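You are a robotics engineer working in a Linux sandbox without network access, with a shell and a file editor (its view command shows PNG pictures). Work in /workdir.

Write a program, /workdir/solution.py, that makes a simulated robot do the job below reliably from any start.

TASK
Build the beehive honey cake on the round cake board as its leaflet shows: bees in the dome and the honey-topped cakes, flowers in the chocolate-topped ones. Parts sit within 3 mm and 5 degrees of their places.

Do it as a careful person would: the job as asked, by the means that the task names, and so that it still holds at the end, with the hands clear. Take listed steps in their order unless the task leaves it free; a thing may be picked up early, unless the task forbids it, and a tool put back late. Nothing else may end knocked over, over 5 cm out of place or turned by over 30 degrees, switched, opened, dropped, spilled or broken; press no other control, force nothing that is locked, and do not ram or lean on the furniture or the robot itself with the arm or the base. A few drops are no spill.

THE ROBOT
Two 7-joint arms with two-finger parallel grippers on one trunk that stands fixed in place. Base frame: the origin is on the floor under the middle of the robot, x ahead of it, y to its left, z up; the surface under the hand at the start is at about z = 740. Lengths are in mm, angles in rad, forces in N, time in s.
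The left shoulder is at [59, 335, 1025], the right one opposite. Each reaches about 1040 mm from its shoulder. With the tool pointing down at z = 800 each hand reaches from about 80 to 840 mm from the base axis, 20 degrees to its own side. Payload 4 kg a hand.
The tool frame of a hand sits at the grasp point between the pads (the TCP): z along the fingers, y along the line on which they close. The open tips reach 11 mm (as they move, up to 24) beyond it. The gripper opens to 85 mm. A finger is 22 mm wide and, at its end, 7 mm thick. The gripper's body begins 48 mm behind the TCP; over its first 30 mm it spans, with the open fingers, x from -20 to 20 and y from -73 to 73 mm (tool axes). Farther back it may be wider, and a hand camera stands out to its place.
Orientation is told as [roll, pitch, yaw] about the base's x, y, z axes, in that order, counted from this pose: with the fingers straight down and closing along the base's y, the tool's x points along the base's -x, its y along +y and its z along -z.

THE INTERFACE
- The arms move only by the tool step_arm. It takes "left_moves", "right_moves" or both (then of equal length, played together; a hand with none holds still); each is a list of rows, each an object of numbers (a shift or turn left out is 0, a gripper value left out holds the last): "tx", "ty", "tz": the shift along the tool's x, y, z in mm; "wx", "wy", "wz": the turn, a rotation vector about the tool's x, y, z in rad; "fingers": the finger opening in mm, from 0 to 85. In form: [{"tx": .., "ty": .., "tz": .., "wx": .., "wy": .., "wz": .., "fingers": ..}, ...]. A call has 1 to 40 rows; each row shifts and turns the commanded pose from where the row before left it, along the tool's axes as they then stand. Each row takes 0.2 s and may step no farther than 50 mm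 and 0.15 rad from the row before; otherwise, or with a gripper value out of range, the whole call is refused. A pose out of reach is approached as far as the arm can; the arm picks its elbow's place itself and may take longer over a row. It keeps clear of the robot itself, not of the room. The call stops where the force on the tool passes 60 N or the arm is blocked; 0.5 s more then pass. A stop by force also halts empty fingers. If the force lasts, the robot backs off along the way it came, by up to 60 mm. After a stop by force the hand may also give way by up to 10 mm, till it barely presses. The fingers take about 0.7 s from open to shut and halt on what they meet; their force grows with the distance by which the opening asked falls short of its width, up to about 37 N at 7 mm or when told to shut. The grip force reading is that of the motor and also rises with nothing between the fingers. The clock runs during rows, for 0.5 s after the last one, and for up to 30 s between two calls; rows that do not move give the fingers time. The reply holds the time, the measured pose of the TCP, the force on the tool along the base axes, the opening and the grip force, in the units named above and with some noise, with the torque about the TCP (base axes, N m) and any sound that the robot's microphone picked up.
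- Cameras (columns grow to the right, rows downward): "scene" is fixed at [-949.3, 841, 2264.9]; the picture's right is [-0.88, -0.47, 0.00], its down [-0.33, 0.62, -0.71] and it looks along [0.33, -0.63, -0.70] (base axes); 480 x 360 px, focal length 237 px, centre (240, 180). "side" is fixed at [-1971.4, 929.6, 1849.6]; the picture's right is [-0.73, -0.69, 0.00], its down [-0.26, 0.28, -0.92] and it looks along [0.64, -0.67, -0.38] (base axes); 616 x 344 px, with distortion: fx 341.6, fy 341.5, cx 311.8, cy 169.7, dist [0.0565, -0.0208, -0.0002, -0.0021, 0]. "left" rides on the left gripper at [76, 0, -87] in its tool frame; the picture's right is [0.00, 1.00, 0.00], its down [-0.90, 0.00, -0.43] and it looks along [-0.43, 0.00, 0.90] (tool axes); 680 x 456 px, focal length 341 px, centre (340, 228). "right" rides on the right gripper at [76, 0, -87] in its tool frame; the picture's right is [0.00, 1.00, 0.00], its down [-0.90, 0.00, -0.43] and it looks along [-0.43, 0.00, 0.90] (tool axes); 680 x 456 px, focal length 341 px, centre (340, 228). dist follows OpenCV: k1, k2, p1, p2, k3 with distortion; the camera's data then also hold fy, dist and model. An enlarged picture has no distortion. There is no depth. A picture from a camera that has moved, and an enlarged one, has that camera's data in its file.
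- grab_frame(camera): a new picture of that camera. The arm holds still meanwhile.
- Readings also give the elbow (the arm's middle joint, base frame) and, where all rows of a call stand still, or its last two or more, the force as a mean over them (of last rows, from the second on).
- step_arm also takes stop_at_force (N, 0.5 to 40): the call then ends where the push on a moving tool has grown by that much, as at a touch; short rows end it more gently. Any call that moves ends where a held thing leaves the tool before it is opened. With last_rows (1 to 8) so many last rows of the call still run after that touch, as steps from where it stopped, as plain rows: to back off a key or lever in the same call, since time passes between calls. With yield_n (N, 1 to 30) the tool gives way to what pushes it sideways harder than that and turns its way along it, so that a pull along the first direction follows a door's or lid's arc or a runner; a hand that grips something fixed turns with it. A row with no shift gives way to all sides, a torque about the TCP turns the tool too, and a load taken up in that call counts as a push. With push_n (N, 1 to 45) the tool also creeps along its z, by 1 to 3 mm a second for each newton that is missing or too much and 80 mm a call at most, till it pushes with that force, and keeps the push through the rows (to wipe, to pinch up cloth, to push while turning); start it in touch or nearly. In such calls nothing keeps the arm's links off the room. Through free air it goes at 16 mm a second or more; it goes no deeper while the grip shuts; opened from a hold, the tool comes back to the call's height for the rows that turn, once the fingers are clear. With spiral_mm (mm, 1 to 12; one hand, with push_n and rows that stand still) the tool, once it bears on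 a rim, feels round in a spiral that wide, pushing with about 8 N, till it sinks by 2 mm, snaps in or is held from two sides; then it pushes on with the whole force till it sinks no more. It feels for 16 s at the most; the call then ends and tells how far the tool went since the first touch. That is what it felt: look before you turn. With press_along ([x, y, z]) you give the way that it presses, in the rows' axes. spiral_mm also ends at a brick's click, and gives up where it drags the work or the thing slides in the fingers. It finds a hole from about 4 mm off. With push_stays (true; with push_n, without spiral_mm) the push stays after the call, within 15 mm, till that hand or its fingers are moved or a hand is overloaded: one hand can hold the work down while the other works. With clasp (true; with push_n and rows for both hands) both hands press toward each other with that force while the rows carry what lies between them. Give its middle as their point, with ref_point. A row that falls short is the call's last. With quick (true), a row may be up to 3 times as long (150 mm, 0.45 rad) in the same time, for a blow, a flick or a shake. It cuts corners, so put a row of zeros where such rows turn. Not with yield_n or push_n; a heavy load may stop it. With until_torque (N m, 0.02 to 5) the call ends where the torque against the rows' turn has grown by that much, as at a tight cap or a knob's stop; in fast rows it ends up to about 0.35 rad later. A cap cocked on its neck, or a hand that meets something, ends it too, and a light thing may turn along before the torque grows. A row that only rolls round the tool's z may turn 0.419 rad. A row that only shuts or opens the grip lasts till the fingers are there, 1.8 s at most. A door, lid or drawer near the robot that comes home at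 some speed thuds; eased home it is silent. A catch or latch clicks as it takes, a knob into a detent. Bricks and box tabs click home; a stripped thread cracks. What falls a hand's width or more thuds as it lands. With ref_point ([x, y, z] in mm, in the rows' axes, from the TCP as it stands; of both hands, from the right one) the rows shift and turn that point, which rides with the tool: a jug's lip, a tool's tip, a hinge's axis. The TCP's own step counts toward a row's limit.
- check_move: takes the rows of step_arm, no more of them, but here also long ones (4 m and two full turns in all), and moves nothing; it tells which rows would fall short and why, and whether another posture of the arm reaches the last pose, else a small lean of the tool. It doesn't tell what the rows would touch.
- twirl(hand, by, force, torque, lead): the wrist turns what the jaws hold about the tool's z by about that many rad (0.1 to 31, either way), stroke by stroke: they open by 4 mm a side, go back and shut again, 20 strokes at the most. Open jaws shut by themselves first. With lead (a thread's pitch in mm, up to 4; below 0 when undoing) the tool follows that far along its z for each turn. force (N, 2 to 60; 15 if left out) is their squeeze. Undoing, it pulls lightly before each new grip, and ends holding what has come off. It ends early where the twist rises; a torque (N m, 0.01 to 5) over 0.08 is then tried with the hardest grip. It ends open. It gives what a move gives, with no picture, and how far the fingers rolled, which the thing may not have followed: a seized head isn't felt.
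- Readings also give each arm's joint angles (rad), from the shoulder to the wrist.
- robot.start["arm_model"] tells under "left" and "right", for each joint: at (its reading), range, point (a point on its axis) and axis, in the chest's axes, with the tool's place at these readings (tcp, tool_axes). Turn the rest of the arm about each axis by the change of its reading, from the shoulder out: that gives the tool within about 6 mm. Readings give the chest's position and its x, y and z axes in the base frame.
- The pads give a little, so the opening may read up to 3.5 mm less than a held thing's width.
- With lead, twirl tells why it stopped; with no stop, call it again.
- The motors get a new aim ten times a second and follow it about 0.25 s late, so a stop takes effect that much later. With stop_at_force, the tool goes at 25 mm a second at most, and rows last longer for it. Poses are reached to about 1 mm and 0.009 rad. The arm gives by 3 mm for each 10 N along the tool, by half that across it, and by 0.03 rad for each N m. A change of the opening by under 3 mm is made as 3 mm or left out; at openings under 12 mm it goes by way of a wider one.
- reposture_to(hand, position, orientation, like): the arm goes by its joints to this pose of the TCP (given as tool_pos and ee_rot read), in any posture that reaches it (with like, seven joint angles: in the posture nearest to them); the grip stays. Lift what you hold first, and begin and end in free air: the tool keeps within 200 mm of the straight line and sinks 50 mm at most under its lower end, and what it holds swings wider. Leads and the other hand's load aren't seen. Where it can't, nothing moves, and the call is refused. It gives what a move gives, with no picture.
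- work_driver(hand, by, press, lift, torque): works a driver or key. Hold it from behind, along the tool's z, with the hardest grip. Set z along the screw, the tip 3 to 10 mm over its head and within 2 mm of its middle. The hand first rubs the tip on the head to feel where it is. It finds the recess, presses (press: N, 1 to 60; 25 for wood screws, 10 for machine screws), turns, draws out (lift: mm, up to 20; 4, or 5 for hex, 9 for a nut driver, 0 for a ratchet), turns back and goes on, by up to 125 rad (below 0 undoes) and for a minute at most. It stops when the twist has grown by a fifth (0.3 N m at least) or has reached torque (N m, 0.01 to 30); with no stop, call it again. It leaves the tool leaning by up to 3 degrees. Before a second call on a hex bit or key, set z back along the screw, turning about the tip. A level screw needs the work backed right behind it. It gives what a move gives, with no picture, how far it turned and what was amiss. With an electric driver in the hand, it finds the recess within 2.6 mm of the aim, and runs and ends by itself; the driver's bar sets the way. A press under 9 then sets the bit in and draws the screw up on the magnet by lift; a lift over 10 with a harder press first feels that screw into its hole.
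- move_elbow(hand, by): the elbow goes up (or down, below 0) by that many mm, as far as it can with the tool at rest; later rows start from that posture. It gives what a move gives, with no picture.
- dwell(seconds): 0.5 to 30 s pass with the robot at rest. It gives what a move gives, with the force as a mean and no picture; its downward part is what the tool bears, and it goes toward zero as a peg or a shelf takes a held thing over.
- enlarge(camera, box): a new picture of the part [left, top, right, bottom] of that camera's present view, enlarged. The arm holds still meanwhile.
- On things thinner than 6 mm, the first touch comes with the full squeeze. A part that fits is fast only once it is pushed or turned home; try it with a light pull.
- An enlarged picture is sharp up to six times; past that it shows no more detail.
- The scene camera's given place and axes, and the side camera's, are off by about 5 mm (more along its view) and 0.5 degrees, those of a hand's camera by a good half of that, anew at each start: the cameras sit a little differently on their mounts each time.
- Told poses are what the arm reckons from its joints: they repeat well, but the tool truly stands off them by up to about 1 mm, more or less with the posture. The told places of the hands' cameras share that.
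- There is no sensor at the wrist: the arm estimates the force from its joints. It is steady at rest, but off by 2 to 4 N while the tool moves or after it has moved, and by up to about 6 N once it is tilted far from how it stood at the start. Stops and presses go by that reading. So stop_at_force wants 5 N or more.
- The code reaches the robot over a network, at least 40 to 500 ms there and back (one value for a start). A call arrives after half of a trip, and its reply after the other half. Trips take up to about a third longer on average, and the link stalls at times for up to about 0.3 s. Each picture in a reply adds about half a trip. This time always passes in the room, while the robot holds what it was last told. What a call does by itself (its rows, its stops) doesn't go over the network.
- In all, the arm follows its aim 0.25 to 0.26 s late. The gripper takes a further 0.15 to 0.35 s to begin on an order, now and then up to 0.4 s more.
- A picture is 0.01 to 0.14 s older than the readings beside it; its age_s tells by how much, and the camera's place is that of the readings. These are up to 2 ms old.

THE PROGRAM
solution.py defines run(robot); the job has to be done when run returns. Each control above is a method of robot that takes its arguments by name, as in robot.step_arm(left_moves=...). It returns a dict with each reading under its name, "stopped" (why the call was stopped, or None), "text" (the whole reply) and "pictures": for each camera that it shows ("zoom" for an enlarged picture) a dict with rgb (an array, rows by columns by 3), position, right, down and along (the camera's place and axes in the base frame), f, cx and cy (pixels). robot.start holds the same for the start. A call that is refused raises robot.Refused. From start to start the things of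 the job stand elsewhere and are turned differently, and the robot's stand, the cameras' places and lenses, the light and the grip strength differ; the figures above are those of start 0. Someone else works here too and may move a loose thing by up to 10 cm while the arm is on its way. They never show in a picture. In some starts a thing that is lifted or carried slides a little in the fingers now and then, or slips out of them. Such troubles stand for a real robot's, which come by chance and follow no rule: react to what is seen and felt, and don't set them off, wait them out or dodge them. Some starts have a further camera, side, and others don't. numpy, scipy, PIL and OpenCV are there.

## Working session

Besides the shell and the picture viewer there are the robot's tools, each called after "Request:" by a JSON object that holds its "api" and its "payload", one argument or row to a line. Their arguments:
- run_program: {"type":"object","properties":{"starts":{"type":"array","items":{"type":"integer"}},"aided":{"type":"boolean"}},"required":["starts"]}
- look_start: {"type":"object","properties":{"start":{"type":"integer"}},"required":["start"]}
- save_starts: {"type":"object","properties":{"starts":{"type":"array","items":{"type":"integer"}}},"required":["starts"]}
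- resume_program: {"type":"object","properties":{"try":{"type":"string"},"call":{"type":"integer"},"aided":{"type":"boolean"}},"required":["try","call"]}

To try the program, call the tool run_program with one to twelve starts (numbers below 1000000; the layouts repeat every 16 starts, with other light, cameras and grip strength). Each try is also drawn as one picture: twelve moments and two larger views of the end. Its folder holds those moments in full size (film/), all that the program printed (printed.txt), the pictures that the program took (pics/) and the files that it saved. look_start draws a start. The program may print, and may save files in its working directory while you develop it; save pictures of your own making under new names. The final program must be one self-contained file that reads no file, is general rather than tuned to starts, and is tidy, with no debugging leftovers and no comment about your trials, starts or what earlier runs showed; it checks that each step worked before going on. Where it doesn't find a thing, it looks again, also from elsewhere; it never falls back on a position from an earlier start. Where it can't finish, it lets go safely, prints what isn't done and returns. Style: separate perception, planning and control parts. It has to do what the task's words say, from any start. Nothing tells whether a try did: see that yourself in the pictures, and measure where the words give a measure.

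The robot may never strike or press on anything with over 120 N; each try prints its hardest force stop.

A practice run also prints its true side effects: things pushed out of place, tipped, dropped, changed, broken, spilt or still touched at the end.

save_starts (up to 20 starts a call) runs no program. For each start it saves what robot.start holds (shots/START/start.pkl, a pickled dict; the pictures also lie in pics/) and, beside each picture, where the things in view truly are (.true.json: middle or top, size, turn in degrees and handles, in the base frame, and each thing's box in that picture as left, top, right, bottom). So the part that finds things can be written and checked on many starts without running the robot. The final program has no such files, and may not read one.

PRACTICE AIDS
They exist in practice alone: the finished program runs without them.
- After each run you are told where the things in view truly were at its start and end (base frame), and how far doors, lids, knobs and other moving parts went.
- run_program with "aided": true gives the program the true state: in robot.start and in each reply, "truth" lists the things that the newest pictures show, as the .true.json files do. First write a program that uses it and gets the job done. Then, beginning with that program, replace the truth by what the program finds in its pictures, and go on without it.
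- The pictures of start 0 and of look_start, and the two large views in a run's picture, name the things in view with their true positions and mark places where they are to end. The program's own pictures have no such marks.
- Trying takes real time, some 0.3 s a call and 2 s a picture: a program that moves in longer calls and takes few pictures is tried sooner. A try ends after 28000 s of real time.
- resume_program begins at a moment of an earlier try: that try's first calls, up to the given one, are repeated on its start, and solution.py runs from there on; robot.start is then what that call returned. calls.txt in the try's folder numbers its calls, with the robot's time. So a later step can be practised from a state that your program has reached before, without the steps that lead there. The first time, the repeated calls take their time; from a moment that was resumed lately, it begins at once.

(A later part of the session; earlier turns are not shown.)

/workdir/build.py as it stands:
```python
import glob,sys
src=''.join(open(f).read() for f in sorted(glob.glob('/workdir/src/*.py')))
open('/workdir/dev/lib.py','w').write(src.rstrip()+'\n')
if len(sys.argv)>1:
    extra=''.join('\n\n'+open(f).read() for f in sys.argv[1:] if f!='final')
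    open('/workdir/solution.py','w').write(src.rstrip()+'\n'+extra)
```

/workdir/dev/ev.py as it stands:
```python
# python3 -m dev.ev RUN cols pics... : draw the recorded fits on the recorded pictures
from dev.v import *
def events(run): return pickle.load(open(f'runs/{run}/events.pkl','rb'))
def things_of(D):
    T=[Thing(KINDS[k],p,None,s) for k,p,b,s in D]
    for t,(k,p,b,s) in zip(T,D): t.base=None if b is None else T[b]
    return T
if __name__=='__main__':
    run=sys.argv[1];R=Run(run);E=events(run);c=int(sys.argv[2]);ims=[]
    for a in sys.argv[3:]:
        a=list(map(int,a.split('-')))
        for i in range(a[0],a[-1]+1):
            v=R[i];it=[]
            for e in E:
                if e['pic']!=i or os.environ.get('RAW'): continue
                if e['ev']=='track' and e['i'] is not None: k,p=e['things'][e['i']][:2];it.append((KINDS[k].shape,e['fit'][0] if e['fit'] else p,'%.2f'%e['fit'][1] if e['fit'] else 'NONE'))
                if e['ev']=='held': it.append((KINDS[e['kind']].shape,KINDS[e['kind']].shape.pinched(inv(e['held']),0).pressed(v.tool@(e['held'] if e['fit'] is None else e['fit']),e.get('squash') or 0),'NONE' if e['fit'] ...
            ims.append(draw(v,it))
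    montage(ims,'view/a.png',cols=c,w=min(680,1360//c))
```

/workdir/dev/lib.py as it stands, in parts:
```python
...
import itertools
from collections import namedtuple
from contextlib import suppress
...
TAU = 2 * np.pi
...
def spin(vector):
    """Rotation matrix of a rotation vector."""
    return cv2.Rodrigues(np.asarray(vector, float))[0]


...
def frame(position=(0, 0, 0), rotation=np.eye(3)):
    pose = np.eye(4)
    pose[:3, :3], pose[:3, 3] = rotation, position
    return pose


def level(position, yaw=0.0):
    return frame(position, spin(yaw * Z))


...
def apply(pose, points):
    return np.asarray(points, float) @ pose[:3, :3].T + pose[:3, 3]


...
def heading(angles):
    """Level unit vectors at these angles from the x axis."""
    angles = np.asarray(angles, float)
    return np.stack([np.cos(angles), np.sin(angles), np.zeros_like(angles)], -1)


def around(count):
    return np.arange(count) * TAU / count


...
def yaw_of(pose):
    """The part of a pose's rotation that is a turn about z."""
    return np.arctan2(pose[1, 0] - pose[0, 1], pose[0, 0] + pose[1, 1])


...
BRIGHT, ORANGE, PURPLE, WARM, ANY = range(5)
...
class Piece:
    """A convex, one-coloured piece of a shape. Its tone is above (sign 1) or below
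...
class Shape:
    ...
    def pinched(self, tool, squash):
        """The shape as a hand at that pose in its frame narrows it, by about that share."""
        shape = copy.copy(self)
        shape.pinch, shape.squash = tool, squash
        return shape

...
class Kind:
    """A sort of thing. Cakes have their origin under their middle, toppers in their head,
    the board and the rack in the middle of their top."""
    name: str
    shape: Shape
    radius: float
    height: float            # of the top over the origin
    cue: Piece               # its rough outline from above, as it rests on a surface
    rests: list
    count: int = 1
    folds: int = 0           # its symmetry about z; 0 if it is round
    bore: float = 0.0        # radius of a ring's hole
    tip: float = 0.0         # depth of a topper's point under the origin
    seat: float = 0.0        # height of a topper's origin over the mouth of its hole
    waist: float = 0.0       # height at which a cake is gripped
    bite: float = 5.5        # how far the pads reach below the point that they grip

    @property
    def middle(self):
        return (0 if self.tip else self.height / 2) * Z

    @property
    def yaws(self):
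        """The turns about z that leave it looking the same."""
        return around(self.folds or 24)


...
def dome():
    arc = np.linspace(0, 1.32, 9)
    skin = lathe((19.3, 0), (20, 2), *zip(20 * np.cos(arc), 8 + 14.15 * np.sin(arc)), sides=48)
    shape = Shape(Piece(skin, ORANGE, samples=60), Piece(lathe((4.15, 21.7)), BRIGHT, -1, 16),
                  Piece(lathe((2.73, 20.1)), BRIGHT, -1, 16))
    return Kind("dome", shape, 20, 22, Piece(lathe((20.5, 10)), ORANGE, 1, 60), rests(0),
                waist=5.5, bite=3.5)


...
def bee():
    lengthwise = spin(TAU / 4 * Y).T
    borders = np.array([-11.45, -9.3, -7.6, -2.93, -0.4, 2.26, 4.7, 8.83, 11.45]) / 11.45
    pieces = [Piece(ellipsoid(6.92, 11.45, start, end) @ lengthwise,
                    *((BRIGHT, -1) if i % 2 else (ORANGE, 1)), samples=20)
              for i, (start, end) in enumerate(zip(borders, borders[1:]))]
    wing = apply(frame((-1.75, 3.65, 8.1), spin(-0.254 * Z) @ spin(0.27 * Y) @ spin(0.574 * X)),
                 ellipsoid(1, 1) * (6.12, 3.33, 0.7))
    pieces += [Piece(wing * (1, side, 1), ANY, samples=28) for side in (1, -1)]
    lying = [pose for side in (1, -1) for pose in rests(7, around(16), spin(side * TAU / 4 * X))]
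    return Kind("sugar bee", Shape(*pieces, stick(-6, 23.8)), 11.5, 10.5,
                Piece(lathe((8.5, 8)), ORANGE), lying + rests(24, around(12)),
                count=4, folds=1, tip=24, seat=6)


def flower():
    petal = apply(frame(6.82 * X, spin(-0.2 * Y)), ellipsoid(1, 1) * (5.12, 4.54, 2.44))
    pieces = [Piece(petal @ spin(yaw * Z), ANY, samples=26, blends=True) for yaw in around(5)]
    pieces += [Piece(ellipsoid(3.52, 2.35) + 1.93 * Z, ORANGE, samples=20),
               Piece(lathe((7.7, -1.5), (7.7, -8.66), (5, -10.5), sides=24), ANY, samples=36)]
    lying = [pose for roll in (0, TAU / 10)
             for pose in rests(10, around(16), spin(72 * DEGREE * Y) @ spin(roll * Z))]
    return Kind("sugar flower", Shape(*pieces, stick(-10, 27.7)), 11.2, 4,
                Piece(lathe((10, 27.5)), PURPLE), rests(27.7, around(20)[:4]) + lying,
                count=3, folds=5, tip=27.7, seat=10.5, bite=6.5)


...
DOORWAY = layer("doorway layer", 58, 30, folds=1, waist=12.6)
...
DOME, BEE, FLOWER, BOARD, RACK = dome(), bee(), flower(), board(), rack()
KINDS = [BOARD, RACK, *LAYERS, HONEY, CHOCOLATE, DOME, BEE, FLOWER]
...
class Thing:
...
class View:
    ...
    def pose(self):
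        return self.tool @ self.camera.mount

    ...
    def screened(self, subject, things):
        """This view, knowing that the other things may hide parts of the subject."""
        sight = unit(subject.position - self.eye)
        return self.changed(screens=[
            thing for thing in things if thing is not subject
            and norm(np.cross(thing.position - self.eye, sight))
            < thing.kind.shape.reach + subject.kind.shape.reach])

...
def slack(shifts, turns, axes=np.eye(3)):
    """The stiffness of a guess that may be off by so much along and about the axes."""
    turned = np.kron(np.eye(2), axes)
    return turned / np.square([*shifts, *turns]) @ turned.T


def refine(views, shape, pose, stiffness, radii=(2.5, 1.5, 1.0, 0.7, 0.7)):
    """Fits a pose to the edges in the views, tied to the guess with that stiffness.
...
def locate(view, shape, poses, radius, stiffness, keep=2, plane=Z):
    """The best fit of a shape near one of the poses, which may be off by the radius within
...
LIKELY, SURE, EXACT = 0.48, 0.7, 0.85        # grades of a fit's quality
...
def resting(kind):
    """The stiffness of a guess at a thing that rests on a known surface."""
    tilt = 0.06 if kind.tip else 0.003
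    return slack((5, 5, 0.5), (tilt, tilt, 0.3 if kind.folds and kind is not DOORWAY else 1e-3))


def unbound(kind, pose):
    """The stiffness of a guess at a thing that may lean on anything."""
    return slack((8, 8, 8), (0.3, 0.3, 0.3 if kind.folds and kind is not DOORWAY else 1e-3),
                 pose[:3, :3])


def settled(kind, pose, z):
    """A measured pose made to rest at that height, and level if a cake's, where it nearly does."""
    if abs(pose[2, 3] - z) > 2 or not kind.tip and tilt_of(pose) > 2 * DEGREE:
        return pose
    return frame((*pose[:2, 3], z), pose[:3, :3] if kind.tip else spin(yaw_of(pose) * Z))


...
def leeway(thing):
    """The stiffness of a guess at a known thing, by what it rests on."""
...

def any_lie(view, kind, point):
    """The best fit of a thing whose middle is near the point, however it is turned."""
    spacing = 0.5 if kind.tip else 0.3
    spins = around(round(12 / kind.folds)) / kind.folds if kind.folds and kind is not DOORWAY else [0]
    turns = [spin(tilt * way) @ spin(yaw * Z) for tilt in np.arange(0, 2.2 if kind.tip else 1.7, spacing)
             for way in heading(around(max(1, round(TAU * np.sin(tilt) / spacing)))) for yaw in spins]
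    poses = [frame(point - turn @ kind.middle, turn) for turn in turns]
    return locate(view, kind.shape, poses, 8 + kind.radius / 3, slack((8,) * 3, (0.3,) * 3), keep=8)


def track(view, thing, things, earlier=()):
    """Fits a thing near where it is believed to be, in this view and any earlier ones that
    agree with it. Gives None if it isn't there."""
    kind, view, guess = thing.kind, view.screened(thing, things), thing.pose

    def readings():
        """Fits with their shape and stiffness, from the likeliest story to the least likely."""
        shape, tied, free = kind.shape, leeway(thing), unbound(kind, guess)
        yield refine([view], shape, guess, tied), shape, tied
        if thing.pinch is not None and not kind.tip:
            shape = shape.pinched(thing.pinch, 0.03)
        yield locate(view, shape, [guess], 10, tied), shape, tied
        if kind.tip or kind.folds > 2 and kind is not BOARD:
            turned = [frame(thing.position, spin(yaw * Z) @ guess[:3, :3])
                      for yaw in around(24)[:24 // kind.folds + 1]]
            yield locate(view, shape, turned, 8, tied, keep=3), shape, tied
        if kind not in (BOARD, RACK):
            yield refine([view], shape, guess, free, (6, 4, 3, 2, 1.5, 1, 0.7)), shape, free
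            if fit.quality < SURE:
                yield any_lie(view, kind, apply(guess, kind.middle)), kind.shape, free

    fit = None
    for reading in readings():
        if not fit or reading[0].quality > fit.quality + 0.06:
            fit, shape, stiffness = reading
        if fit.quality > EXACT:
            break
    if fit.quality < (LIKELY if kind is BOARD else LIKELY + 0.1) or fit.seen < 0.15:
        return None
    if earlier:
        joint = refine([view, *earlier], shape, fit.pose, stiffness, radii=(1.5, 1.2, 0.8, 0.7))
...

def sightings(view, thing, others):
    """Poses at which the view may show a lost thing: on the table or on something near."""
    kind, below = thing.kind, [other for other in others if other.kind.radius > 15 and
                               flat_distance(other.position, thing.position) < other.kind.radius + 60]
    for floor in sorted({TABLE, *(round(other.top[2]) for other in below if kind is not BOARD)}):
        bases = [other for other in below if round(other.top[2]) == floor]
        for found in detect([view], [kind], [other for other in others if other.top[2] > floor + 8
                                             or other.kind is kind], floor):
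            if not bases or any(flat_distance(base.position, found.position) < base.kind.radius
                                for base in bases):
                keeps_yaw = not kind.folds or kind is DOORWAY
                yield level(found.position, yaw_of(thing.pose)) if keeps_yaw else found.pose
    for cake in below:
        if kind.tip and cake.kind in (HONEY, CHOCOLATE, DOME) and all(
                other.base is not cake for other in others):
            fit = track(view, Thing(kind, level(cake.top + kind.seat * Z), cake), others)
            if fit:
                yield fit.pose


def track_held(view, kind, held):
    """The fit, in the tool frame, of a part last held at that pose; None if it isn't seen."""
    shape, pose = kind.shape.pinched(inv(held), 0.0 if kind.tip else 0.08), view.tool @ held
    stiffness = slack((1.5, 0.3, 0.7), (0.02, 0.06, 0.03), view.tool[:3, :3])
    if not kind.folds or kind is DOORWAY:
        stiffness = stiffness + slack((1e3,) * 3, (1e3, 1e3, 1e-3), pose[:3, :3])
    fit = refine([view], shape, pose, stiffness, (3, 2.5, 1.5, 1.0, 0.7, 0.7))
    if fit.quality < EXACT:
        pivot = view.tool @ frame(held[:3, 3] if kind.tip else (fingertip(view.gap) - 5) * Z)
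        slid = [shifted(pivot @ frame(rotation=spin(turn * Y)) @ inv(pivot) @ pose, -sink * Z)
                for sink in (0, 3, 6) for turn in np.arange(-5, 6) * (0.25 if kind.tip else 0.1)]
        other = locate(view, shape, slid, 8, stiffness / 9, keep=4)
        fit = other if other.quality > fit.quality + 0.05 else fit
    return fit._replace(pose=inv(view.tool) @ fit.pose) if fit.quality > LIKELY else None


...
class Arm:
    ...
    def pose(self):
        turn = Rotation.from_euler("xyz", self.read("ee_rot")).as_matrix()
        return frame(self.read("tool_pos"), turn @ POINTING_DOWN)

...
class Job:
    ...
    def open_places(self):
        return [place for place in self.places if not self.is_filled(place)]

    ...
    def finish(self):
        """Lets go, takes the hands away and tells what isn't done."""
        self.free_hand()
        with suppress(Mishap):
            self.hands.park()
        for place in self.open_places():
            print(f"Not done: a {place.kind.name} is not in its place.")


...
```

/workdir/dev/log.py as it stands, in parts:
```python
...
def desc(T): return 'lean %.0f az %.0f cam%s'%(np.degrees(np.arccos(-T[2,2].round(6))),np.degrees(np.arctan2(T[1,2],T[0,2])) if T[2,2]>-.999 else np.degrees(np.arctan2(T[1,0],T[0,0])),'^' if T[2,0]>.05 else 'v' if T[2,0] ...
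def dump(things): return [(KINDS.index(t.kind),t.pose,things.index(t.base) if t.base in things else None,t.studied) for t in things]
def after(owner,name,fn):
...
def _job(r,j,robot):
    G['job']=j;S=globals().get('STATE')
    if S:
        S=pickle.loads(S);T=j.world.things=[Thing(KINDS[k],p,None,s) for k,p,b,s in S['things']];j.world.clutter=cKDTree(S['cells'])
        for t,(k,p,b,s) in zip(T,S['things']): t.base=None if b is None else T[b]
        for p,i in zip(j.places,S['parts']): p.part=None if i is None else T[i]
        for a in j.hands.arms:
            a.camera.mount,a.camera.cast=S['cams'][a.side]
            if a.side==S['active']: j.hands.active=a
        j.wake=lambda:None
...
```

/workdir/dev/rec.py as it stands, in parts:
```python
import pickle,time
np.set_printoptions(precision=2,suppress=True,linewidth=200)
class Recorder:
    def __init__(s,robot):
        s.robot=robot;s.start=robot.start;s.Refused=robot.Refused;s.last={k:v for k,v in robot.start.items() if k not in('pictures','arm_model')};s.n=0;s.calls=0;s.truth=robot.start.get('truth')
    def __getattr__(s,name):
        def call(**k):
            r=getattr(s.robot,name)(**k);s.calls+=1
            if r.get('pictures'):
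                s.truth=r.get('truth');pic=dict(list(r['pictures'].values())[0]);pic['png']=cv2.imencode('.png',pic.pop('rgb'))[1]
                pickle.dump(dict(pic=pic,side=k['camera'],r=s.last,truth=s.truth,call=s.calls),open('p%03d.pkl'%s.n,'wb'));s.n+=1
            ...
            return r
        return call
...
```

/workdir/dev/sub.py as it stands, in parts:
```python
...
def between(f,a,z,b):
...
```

View /workdir/view/a.png

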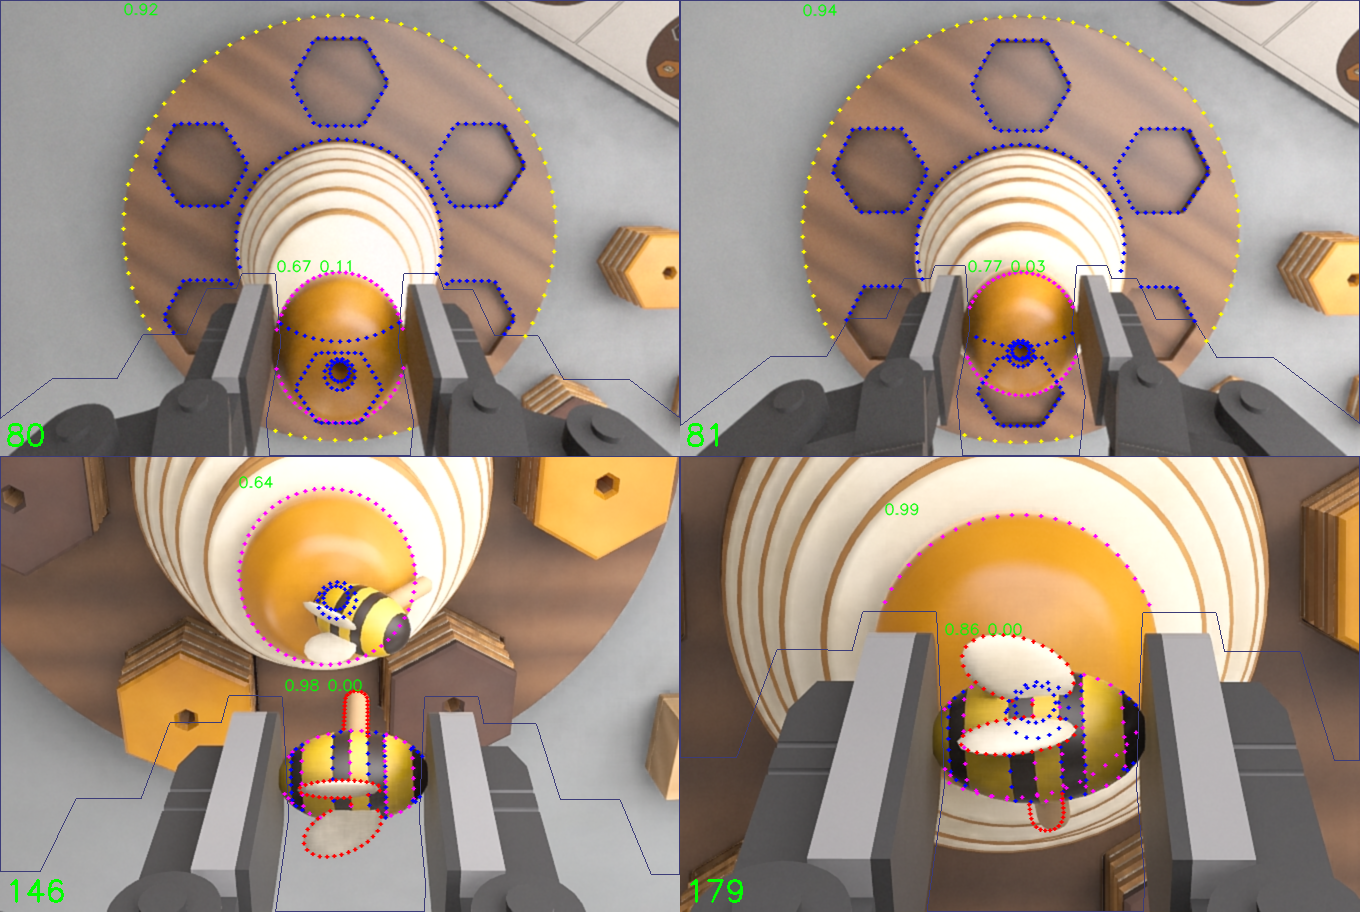

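```bash
cd /workdir && cp -r src bak/src_b && cat > /tmp/e.py <<'E'
from dev.sub import *
sub('10','Piece(skin, ORANGE, samples=60)','Piece(skin, ANY, samples=60)')
sub('10','(ORANGE, 1)), samples=20)','(ORANGE, 1)), samples=14)')
sub('10','ANY, samples=28) for side','ANY, samples=36) for side')
between('27','def any_lie','def sightings','''def any_lie(view, kind, point):
    """The best fit of a thing whose middle is near the point, however it leans."""
    spacing, most = (0.5, 2.2) if kind.tip else (0.2, 0.7)
    spins = around(round(12 / kind.folds)) / kind.folds if kind.shows_yaw else [0]
    turns = [spin(tilt * way) @ spin(yaw * Z) for tilt in np.arange(0, most, spacing)
             for way in heading(around(max(1, round(TAU * np.sin(tilt) / spacing)))) for yaw in spins]
    poses = [frame(point - turn @ kind.middle, turn) for turn in turns]
    return locate(view, kind.shape, poses, 8 + kind.radius / 3, slack((8,) * 3, (0.3,) * 3), keep=8)


def track(view, thing, things, earlier=()):
    """Fits a thing near where it is believed to be, in this view and any earlier ones that
    agree with it. Gives None if it isn't there."""
    kind, view, guess = thing.kind, view.screened(thing, things), thing.pose

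    def readings():
        """Fits with their shape and stiffness, from the likeliest story to the least likely."""
        shape, tied, free = kind.shape, leeway(thing), unbound(kind, guess)
        yield refine([view], shape, guess, tied), shape, tied
        if thing.pinch is not None and not kind.tip:
            shape = shape.pinched(thing.pinch, 0.03)
        yield locate(view, shape, [guess], 10, tied), shape, tied
        if kind in (BOARD, RACK, DOME):
            return
        if kind.shows_yaw:
            turned = [frame(thing.position, spin(yaw * Z) @ guess[:3, :3])
                      for yaw in around(24)[:24 // kind.folds + 1]]
            yield locate(view, shape, turned, 8, tied, keep=3), shape, tied
        yield refine([view], shape, guess, free, (6, 4, 3, 2, 1.5, 1, 0.7)), shape, free
        if fit.quality < SURE:
            yield any_lie(view, kind, apply(guess, kind.middle)), kind.shape, free
        if kind is BEE:
            rolled = [fit.pose @ frame(rotation=spin(roll * X)) for roll in around(24)]
            yield locate(view, shape, rolled, 3, free, keep=4), shape, free

    fit = None
    for reading in readings():
        if not fit or reading[0].quality > fit.quality + 0.06:
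            fit, shape, stiffness = reading
        if fit.quality > EXACT:
            break
    if fit.quality < (LIKELY if kind is BOARD else LIKELY + 0.1) or fit.seen < 0.15:
        return None
    if earlier:
        joint = refine([view, *earlier], shape, fit.pose, stiffness, radii=(1.5, 1.2, 0.8, 0.7))
        fit = joint if joint.quality > fit.quality - 0.12 else fit
    return fit._replace(pose=settled(kind, fit.pose, guess[2, 3]))


''')
sub('10','''    @property
    def yaws(self):''','''    @property
    def shows_yaw(self):
        """Whether its outline tells how it is turned."""
        return bool(self.folds and not self.bore)

    @property
    def yaws(self):''')
sub('25','(tilt, tilt, 0.3 if kind.folds and kind is not DOORWAY else 1e-3))','(tilt, tilt, 0.3 if kind.shows_yaw else 1e-3))')
sub('25','''(0.3, 0.3, 0.3 if kind.folds and kind is not DOORWAY else 1e-3),
                 pose[:3, :3])''','(0.3, 0.3, 0.3 if kind.shows_yaw else 1e-3), pose[:3, :3])')
sub('27','if not kind.folds or kind is DOORWAY:\n        stiffness','if not kind.shows_yaw:\n        stiffness')
sub('27','''                keeps_yaw = not kind.folds or kind is DOORWAY
                yield level(found.position, yaw_of(thing.pose)) if keeps_yaw else found.pose''','''                yield found.pose if kind.shows_yaw else level(found.position, yaw_of(thing.pose))''')
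sub('27','other.quality > fit.quality + 0.05 else fit','other.quality > fit.quality + 0.1 else fit')
E
python3 - < /tmp/e.py && python3 build.py && python3 -m dev.q3 013_start2 | grep -v FALSE | grep -E "dome|bee|flo"
```

```text
013_start2 130 sugar bee held q 0.83 [-0.08  2.12 -2.87] tilt 6 -2.5 yaw +0.6
013_start2 131 sugar bee held q 0.77 [-0.38  2.83 -4.45] tilt 6 -3.7 yaw +0.5
013_start2 132 sugar bee based MISS 44
013_start2 146 dome based q 0.67 [-0.35 -0.21 -1.62] tilt 0 +5.8 yaw +0.0
013_start2 147 sugar bee held q 0.52 [-9.1  -4.6  -6.58] tilt 19 +16.5 yaw +10.5
013_start2 147 dome based MISS 0
013_start2 148 sugar bee held q 0.61 [-3.57 -3.82 -6.25] tilt 29 -15.1 yaw +0.9
013_start2 148 dome based q 0.73 [ 0.77 -0.37  1.53] tilt 0 +8.1 yaw +0.0
013_start2 149 sugar bee based MISS 60
013_start2 163 dome based q 0.58 [ 0.06 -0.33  1.66] tilt 0 +6.2 yaw +0.0
013_start2 166 sugar bee based q 0.86 [1.45 1.53 3.43] tilt 98 +33.4 yaw -0.9
013_start2 167 sugar bee based q 0.86 [1.73 1.91 3.8 ] tilt 98 +37.9 yaw -1.1
013_start2 168 sugar bee held q 0.77 [ 0.92  0.25 -3.02] tilt 98 -26.4 yaw -1.4
013_start2 169 sugar bee held q 0.65 [ 2.62  0.47 -6.36] tilt 95 -43.3 yaw -5.1
013_start2 170 sugar bee based q 0.87 [0.96 0.18 3.72] tilt 91 +38.8 yaw -1.2
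013_start2 173 sugar bee held q 0.68 [ 0.08  1.78 -2.13] tilt 91 -6.1 yaw -8.0
013_start2 174 sugar bee held q 0.68 [-0.51  0.44 -3.76] tilt 87 -11.9 yaw -5.4
013_start2 178 sugar bee held q 0.76 [-1.14  1.44 -4.41] tilt 62 -5.7 yaw -3.4
013_start2 183 sugar bee held q 0.77 [-0.13  1.84 -2.91] tilt 61 -5.5 yaw -4.1
dome      based  n 16 rms [0.6 0.4 0.8 0.7 0. ] z -0.3 q 0.82 min 0.59 t 0.1
dome      held   n  2 rms [0.9 0.7 1.6 0.4 0. ] z -1.5 q 0.83 min 0.83 t 0.2
dome      table  n  2 rms [0.3 0.6 0.7 0.  0. ] z -0.3 q 0.97 min 0.96 t 0.0
sugar bee based  n 22 rms [0.3 0.3 0.5 0.5 0.7] z +0.1 q 0.96 min 0.91 t 7.1
sugar bee held   n 15 rms [0.4 0.8 0.8 1.  1.1] z -0.2 q 0.94 min 0.84 t 0.5
sugar bee table  n 10 rms [0.8 0.8 0.2 0.4 0.4] z -0.1 q 0.97 min 0.91 t 0.0
sugar flo based  n 21 rms [0.4 0.8 1.4 0.4 0.2] z +1.4 q 0.98 min 0.96 t 0.0
sugar flo held   n 14 rms [0.7 1.  0.6 0.5 0.2] z -0.5 q 0.98 min 0.96 t 0.0
sugar flo table  n  2 rms [1.  0.2 0.2 0.1 0.2] z +0.2 q 0.99 min 0.99 t 0.0
```

```bash
cd /workdir && python3 -m dev.q4 013_start2 3 130 131 132 166 168 173 178 183 149
```

```text
(no output)
```

View /workdir/view/a.png

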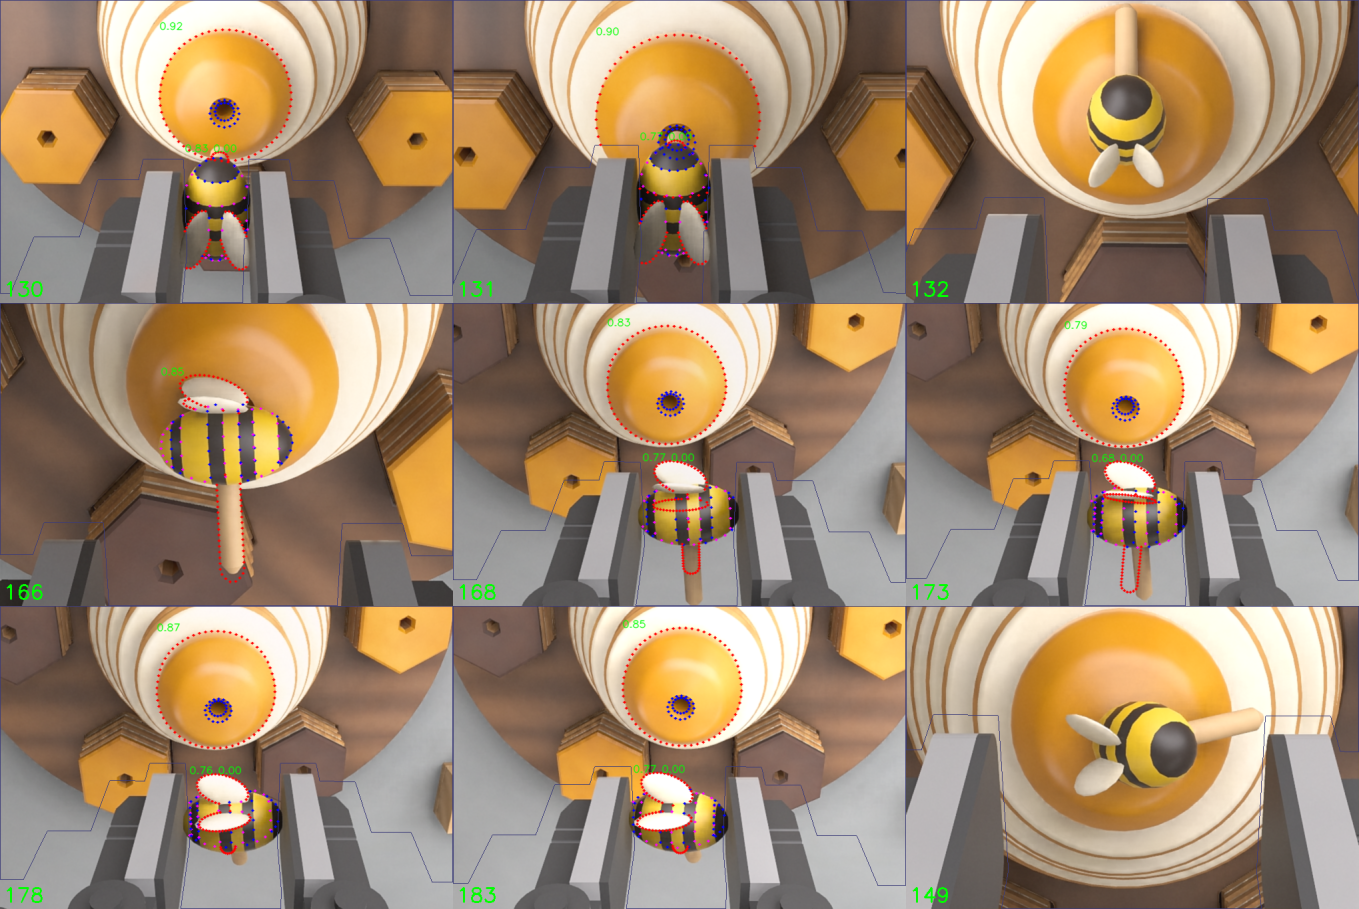

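```bash
cd /workdir && cat > /tmp/e.py <<'E'
from dev.sub import *
sub('50','''        for place in self.open_places():
            print(f"Not done: a {place.kind.name} is not in its place.")''','''        undone = Counter(place.kind.name for place in self.open_places())
        if undone:
            print("Not in place:", ", ".join(f"{count} x {name}" for name, count in undone.items()))''')
sub('00','from collections import namedtuple','from collections import Counter, namedtuple')
sub('dev/log.py','else None,t.studied) for t in things]','else None,t.studied,t.lost,t.pinch) for t in things]')
sub('dev/log.py',"[Thing(KINDS[k],p,None,s) for k,p,b,s in S['things']]","[Thing(KINDS[k],p,None,*s) for k,p,b,*s in S['things']]")
sub('dev/log.py',"for t,(k,p,b,s) in zip","for t,(k,p,b,*s) in zip")
sub('dev/ev.py',"[Thing(KINDS[k],p,None,s) for k,p,b,s in D]","[Thing(KINDS[k],p,None,*s) for k,p,b,*s in D]")
sub('dev/ev.py',"for t,(k,p,b,s) in zip","for t,(k,p,b,*s) in zip")
sub('10','seat=10.5, bite','seat=10, bite')
E
python3 - < /tmp/e.py && python3 build.py dev/rec.py dev/log.py; df -h . | tail -1; du -sh runs/013_start2
```

```text
/dev/vda        252G  2.7G   79G   4% /
204M	runs/013_start2
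```

Request:
{"api": "run_program", "payload": {
  "starts": [0,2,6,7],
  "aided": true
}}

```text
start 0: the program ran to its end; ended at 138 s after 78 calls; force stops 0; side effects: none; picture: runs/016_start0/film.png
truly, at the start (base frame, mm): round cake board middle [653.0, 95.0, 753.0], turned -89.0 degrees; doorway cake layer middle [458.0, 364.0, 748.0], turned 85.0 degrees; widest plain cake layer middle [754.0, 300.0, 748.0], turned -91.0 degrees; wide cake layer middle [845.0, 448.0, 748.0], turned 9.0 degrees; medium cake layer middle [611.0, 476.0, 748.0], turned 119.0 degrees; solid cake layer middle [865.0, -184.0, 748.0], turned -74.0 degrees; glazed cake dome middle [718.0, -277.0, 751.0], turned -153.0 degrees; honey-topped comb cake middle [614.0, -96.0, 756.0], turned 132.0 degrees; chocolate-topped comb cake middle [762.0, -102.0, 756.0], turned 165.0 degrees; honey-topped comb cake middle [949.0, -159.0, 756.0], turned 13.0 degrees; chocolate-topped comb cake middle [405.0, -113.0, 756.0], turned 88.0 degrees; honey-topped comb cake middle [335.0, -245.0, 756.0], turned -17.0 degrees; chocolate-topped comb cake middle [623.0, -249.0, 756.0], turned -124.0 degrees; sugar bee middle [682.0, -129.0, 747.0], turned -154.0 degrees; sugar flower middle [617.0, -425.0, 756.0], turned -166.0 degrees; sugar bee middle [632.0, -383.0, 747.0], turned -91.0 degrees
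truly, at the end (base frame, mm): round cake board middle [653.0, 95.0, 753.0], turned -89.0 degrees; doorway cake layer middle [458.0, 364.0, 748.0], turned 85.0 degrees; widest plain cake layer middle [754.0, 300.0, 748.0], turned -91.0 degrees; wide cake layer middle [845.0, 448.0, 748.0], turned 9.0 degrees; medium cake layer middle [611.0, 476.0, 748.0], turned 119.0 degrees; narrow cake layer middle [788.0, -430.0, 748.0], turned 140.0 degrees; solid cake layer middle [865.0, -184.0, 748.0], turned -74.0 degrees; honey-topped comb cake middle [614.0, -96.0, 756.0], turned 132.0 degrees; chocolate-topped comb cake middle [762.0, -102.0, 756.0], turned 165.0 degrees; honey-topped comb cake middle [949.0, -159.0, 756.0], turned 13.0 degrees; chocolate-topped comb cake middle [405.0, -113.0, 756.0], turned 88.0 degrees; honey-topped comb cake middle [335.0, -245.0, 756.0], turned -17.0 degrees; chocolate-topped comb cake middle [623.0, -249.0, 756.0], turned -124.0 degrees; sugar bee middle [632.0, -383.0, 747.0], turned -91.0 degrees; sugar flower middle [467.0, -95.0, 756.0], turned -105.0 degrees; star die middle [355.0, -528.0, 763.0], turned -90.0 degrees
Not in place: 1 x doorway layer, 1 x widest plain layer, 1 x wide layer, 1 x medium layer, 1 x narrow layer, 1 x solid layer, 1 x dome, 3 x honey-topped cake, 3 x chocolate-topped cake, 4 x sugar bee, 3 x sugar flower
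'dt']=time.process_time()-t0;fn(r,*a,**k);return r
                                                                        ~~^^^^^^^^^^
  File "solution.py", line 2030, in <lambda>
    after(Job,'is_filled',lambda r,j,p,*l:l and p.part.base and say('CHECK',p.kind.name,mis(j,p),r))
                                                ^^^^^^^^^^^
AttributeError: 'NoneType' object has no attribute 'base'

start 2: the program ran to its end; ended at 104 s after 78 calls; force stops 0; side effects: none; picture: runs/016_start2/film.png
truly, at the start (base frame, mm): round cake board middle [619.0, 47.0, 753.0], turned -89.0 degrees; doorway cake layer middle [463.0, 438.0, 748.0], turned -132.0 degrees; widest plain cake layer middle [640.0, 268.0, 748.0], turned -177.0 degrees; wide cake layer middle [804.0, 395.0, 748.0], turned 60.0 degrees; medium cake layer middle [507.0, 274.0, 748.0], turned -174.0 degrees; narrow cake layer middle [743.0, -218.0, 748.0], turned 2.0 degrees; solid cake layer middle [663.0, -350.0, 748.0], turned -6.0 degrees; glazed cake dome middle [575.0, -467.0, 751.0], turned -152.0 degrees; honey-topped comb cake middle [796.0, -318.0, 756.0], turned 45.0 degrees; chocolate-topped comb cake middle [398.0, 44.0, 756.0], turned 35.0 degrees; honey-topped comb cake middle [655.0, -220.0, 756.0], turned -63.0 degrees; chocolate-topped comb cake middle [402.0, -414.0, 756.0], turned 67.0 degrees; honey-topped comb cake middle [704.0, -123.0, 756.0], turned -88.0 degrees; chocolate-topped comb cake middle [594.0, -139.0, 756.0], turned -170.0 degrees; sugar bee middle [430.0, -254.0, 747.0], turned 63.0 degrees; sugar flower middle [384.0, -177.0, 756.0], turned 16.0 degrees
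truly, at the end (base frame, mm): round cake board middle [619.0, 47.0, 753.0], turned -89.0 degrees; doorway cake layer middle [463.0, 438.0, 748.0], turned -132.0 degrees; widest plain cake layer middle [640.0, 268.0, 748.0], turned -177.0 degrees; wide cake layer middle [804.0, 395.0, 748.0], turned 60.0 degrees; medium cake layer middle [507.0, 274.0, 748.0], turned -174.0 degrees; narrow cake layer middle [743.0, -218.0, 748.0], turned 2.0 degrees; solid cake layer middle [663.0, -350.0, 748.0], turned -6.0 degrees; glazed cake dome middle [575.0, -467.0, 751.0], turned -152.0 degrees; honey-topped comb cake middle [796.0, -318.0, 756.0], turned 45.0 degrees; chocolate-topped comb cake middle [398.0, 44.0, 756.0], turned 35.0 degrees; honey-topped comb cake middle [655.0, -220.0, 756.0], turned -63.0 degrees; chocolate-topped comb cake middle [402.0, -414.0, 756.0], turned 67.0 degrees; honey-topped comb cake middle [704.0, -123.0, 756.0], turned -88.0 degrees; chocolate-topped comb cake middle [594.0, -139.0, 756.0], turned -170.0 degrees; sugar bee middle [430.0, -254.0, 747.0], turned 63.0 degrees; sugar flower middle [384.0, -177.0, 756.0], turned 16.0 degrees
Not in place: 1 x doorway layer, 1 x widest plain layer, 1 x wide layer, 1 x medium layer, 1 x narrow layer, 1 x solid layer, 1 x dome, 3 x honey-topped cake, 3 x chocolate-topped cake, 4 x sugar bee, 3 x sugar flower
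'dt']=time.process_time()-t0;fn(r,*a,**k);return r
                                                                        ~~^^^^^^^^^^
  File "solution.py", line 2030, in <lambda>
    after(Job,'is_filled',lambda r,j,p,*l:l and p.part.base and say('CHECK',p.kind.name,mis(j,p),r))
                                                ^^^^^^^^^^^
AttributeError: 'NoneType' object has no attribute 'base'

start 6: the program ran to its end; ended at 104 s after 78 calls; force stops 0; side effects: none; picture: runs/016_start6/film.png
truly, at the start (base frame, mm): round cake board middle [637.0, 147.0, 753.0], turned -89.0 degrees; doorway cake layer middle [586.0, 485.0, 748.0], turned -102.0 degrees; widest plain cake layer middle [748.0, 353.0, 748.0], turned -91.0 degrees; wide cake layer middle [768.0, 511.0, 748.0], turned -1.0 degrees; medium cake layer middle [563.0, 338.0, 748.0], turned -86.0 degrees; narrow cake layer middle [790.0, -55.0, 748.0], turned -90.0 degrees; solid cake layer middle [800.0, -324.0, 748.0], turned -145.0 degrees; glazed cake dome middle [787.0, -216.0, 751.0], turned -141.0 degrees; honey-topped comb cake middle [690.0, -247.0, 756.0], turned -99.0 degrees; chocolate-topped comb cake middle [648.0, -55.0, 756.0], turned -97.0 degrees; honey-topped comb cake middle [712.0, -167.0, 756.0], turned -109.0 degrees; chocolate-topped comb cake middle [628.0, -166.0, 756.0], turned -64.0 degrees; honey-topped comb cake middle [510.0, -363.0, 756.0], turned 153.0 degrees; chocolate-topped comb cake middle [369.0, -96.0, 756.0], turned -76.0 degrees; sugar bee middle [488.0, -215.0, 747.0], turned 152.0 degrees; sugar flower middle [457.0, 50.0, 756.0], turned 126.0 degrees
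truly, at the end (base frame, mm): round cake board middle [637.0, 147.0, 753.0], turned -89.0 degrees; doorway cake layer middle [586.0, 485.0, 748.0], turned -102.0 degrees; widest plain cake layer middle [748.0, 353.0, 748.0], turned -91.0 degrees; wide cake layer middle [768.0, 511.0, 748.0], turned -1.0 degrees; medium cake layer middle [563.0, 338.0, 748.0], turned -86.0 degrees; narrow cake layer middle [790.0, -55.0, 748.0], turned -90.0 degrees; solid cake layer middle [800.0, -324.0, 748.0], turned -145.0 degrees; glazed cake dome middle [787.0, -216.0, 751.0], turned -141.0 degrees; honey-topped comb cake middle [690.0, -247.0, 756.0], turned -99.0 degrees; chocolate-topped comb cake middle [648.0, -55.0, 756.0], turned -97.0 degrees; honey-topped comb cake middle [712.0, -167.0, 756.0], turned -109.0 degrees; chocolate-topped comb cake middle [628.0, -166.0, 756.0], turned -64.0 degrees; honey-topped comb cake middle [510.0, -363.0, 756.0], turned 153.0 degrees; chocolate-topped comb cake middle [369.0, -96.0, 756.0], turned -76.0 degrees; sugar bee middle [488.0, -215.0, 747.0], turned 152.0 degrees; sugar bee middle [455.0, -42.0, 747.0], turned -72.0 degrees
Not in place: 1 x doorway layer, 1 x widest plain layer, 1 x wide layer, 1 x medium layer, 1 x narrow layer, 1 x solid layer, 1 x dome, 3 x honey-topped cake, 3 x chocolate-topped cake, 4 x sugar bee, 3 x sugar flower
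'dt']=time.process_time()-t0;fn(r,*a,**k);return r
                                                                        ~~^^^^^^^^^^
  File "solution.py", line 2030, in <lambda>
    after(Job,'is_filled',lambda r,j,p,*l:l and p.part.base and say('CHECK',p.kind.name,mis(j,p),r))
                                                ^^^^^^^^^^^
AttributeError: 'NoneType' object has no attribute 'base'

start 7: the program ran to its end; ended at 122 s after 78 calls; force stops 0; side effects: none; picture: runs/016_start7/film.png
truly, at the start (base frame, mm): round cake board middle [610.0, 100.0, 753.0], turned -89.0 degrees; doorway cake layer middle [546.0, 452.0, 748.0], turned -171.0 degrees; widest plain cake layer middle [683.0, 302.0, 748.0], turned -85.0 degrees; wide cake layer middle [829.0, 453.0, 748.0], turned 111.0 degrees; medium cake layer middle [401.0, 355.0, 748.0], turned -82.0 degrees; narrow cake layer middle [693.0, -130.0, 748.0], turned -143.0 degrees; solid cake layer middle [678.0, -309.0, 748.0], turned -170.0 degrees; glazed cake dome middle [602.0, -371.0, 751.0], turned 20.0 degrees; honey-topped comb cake middle [605.0, -454.0, 756.0], turned 84.0 degrees; chocolate-topped comb cake middle [387.0, -253.0, 756.0], turned -87.0 degrees; honey-topped comb cake middle [369.0, -331.0, 756.0], turned -104.0 degrees; chocolate-topped comb cake middle [385.0, 104.0, 756.0], turned -115.0 degrees; honey-topped comb cake middle [877.0, -181.0, 756.0], turned 132.0 degrees; chocolate-topped comb cake middle [736.0, -232.0, 756.0], turned -72.0 degrees; sugar bee middle [440.0, 261.0, 747.0], turned 133.0 degrees; sugar flower middle [373.0, -32.0, 756.0], turned -137.0 degrees
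truly, at the end (base frame, mm): round cake board middle [610.0, 100.0, 753.0], turned -89.0 degrees; doorway cake layer middle [546.0, 452.0, 748.0], turned -171.0 degrees; widest plain cake layer middle [683.0, 302.0, 748.0], turned -85.0 degrees; wide cake layer middle [829.0, 453.0, 748.0], turned 111.0 degrees; medium cake layer middle [401.0, 355.0, 748.0], turned -82.0 degrees; narrow cake layer middle [693.0, -130.0, 748.0], turned -143.0 degrees; solid cake layer middle [678.0, -309.0, 748.0], turned -170.0 degrees; glazed cake dome middle [602.0, -371.0, 751.0], turned 20.0 degrees; honey-topped comb cake middle [605.0, -454.0, 756.0], turned 84.0 degrees; chocolate-topped comb cake middle [387.0, -253.0, 756.0], turned -87.0 degrees; honey-topped comb cake middle [369.0, -331.0, 756.0], turned -104.0 degrees; chocolate-topped comb cake middle [385.0, 104.0, 756.0], turned -115.0 degrees; honey-topped comb cake middle [877.0, -181.0, 756.0], turned 132.0 degrees; chocolate-topped comb cake middle [736.0, -232.0, 756.0], turned -72.0 degrees; sugar flower middle [373.0, -32.0, 756.0], turned -137.0 degrees; sugar bee middle [425.0, -57.0, 747.0], turned -26.0 degrees
Not in place: 1 x doorway layer, 1 x widest plain layer, 1 x wide layer, 1 x medium layer, 1 x narrow layer, 1 x solid layer, 1 x dome, 3 x honey-topped cake, 3 x chocolate-topped cake, 4 x sugar bee, 3 x sugar flower
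'dt']=time.process_time()-t0;fn(r,*a,**k);return r
                                                                        ~~^^^^^^^^^^
  File "solution.py", line 2030, in <lambda>
    after(Job,'is_filled',lambda r,j,p,*l:l and p.part.base and say('CHECK',p.kind.name,mis(j,p),r))
                                                ^^^^^^^^^^^
AttributeError: 'NoneType' object has no attribute 'base'
```

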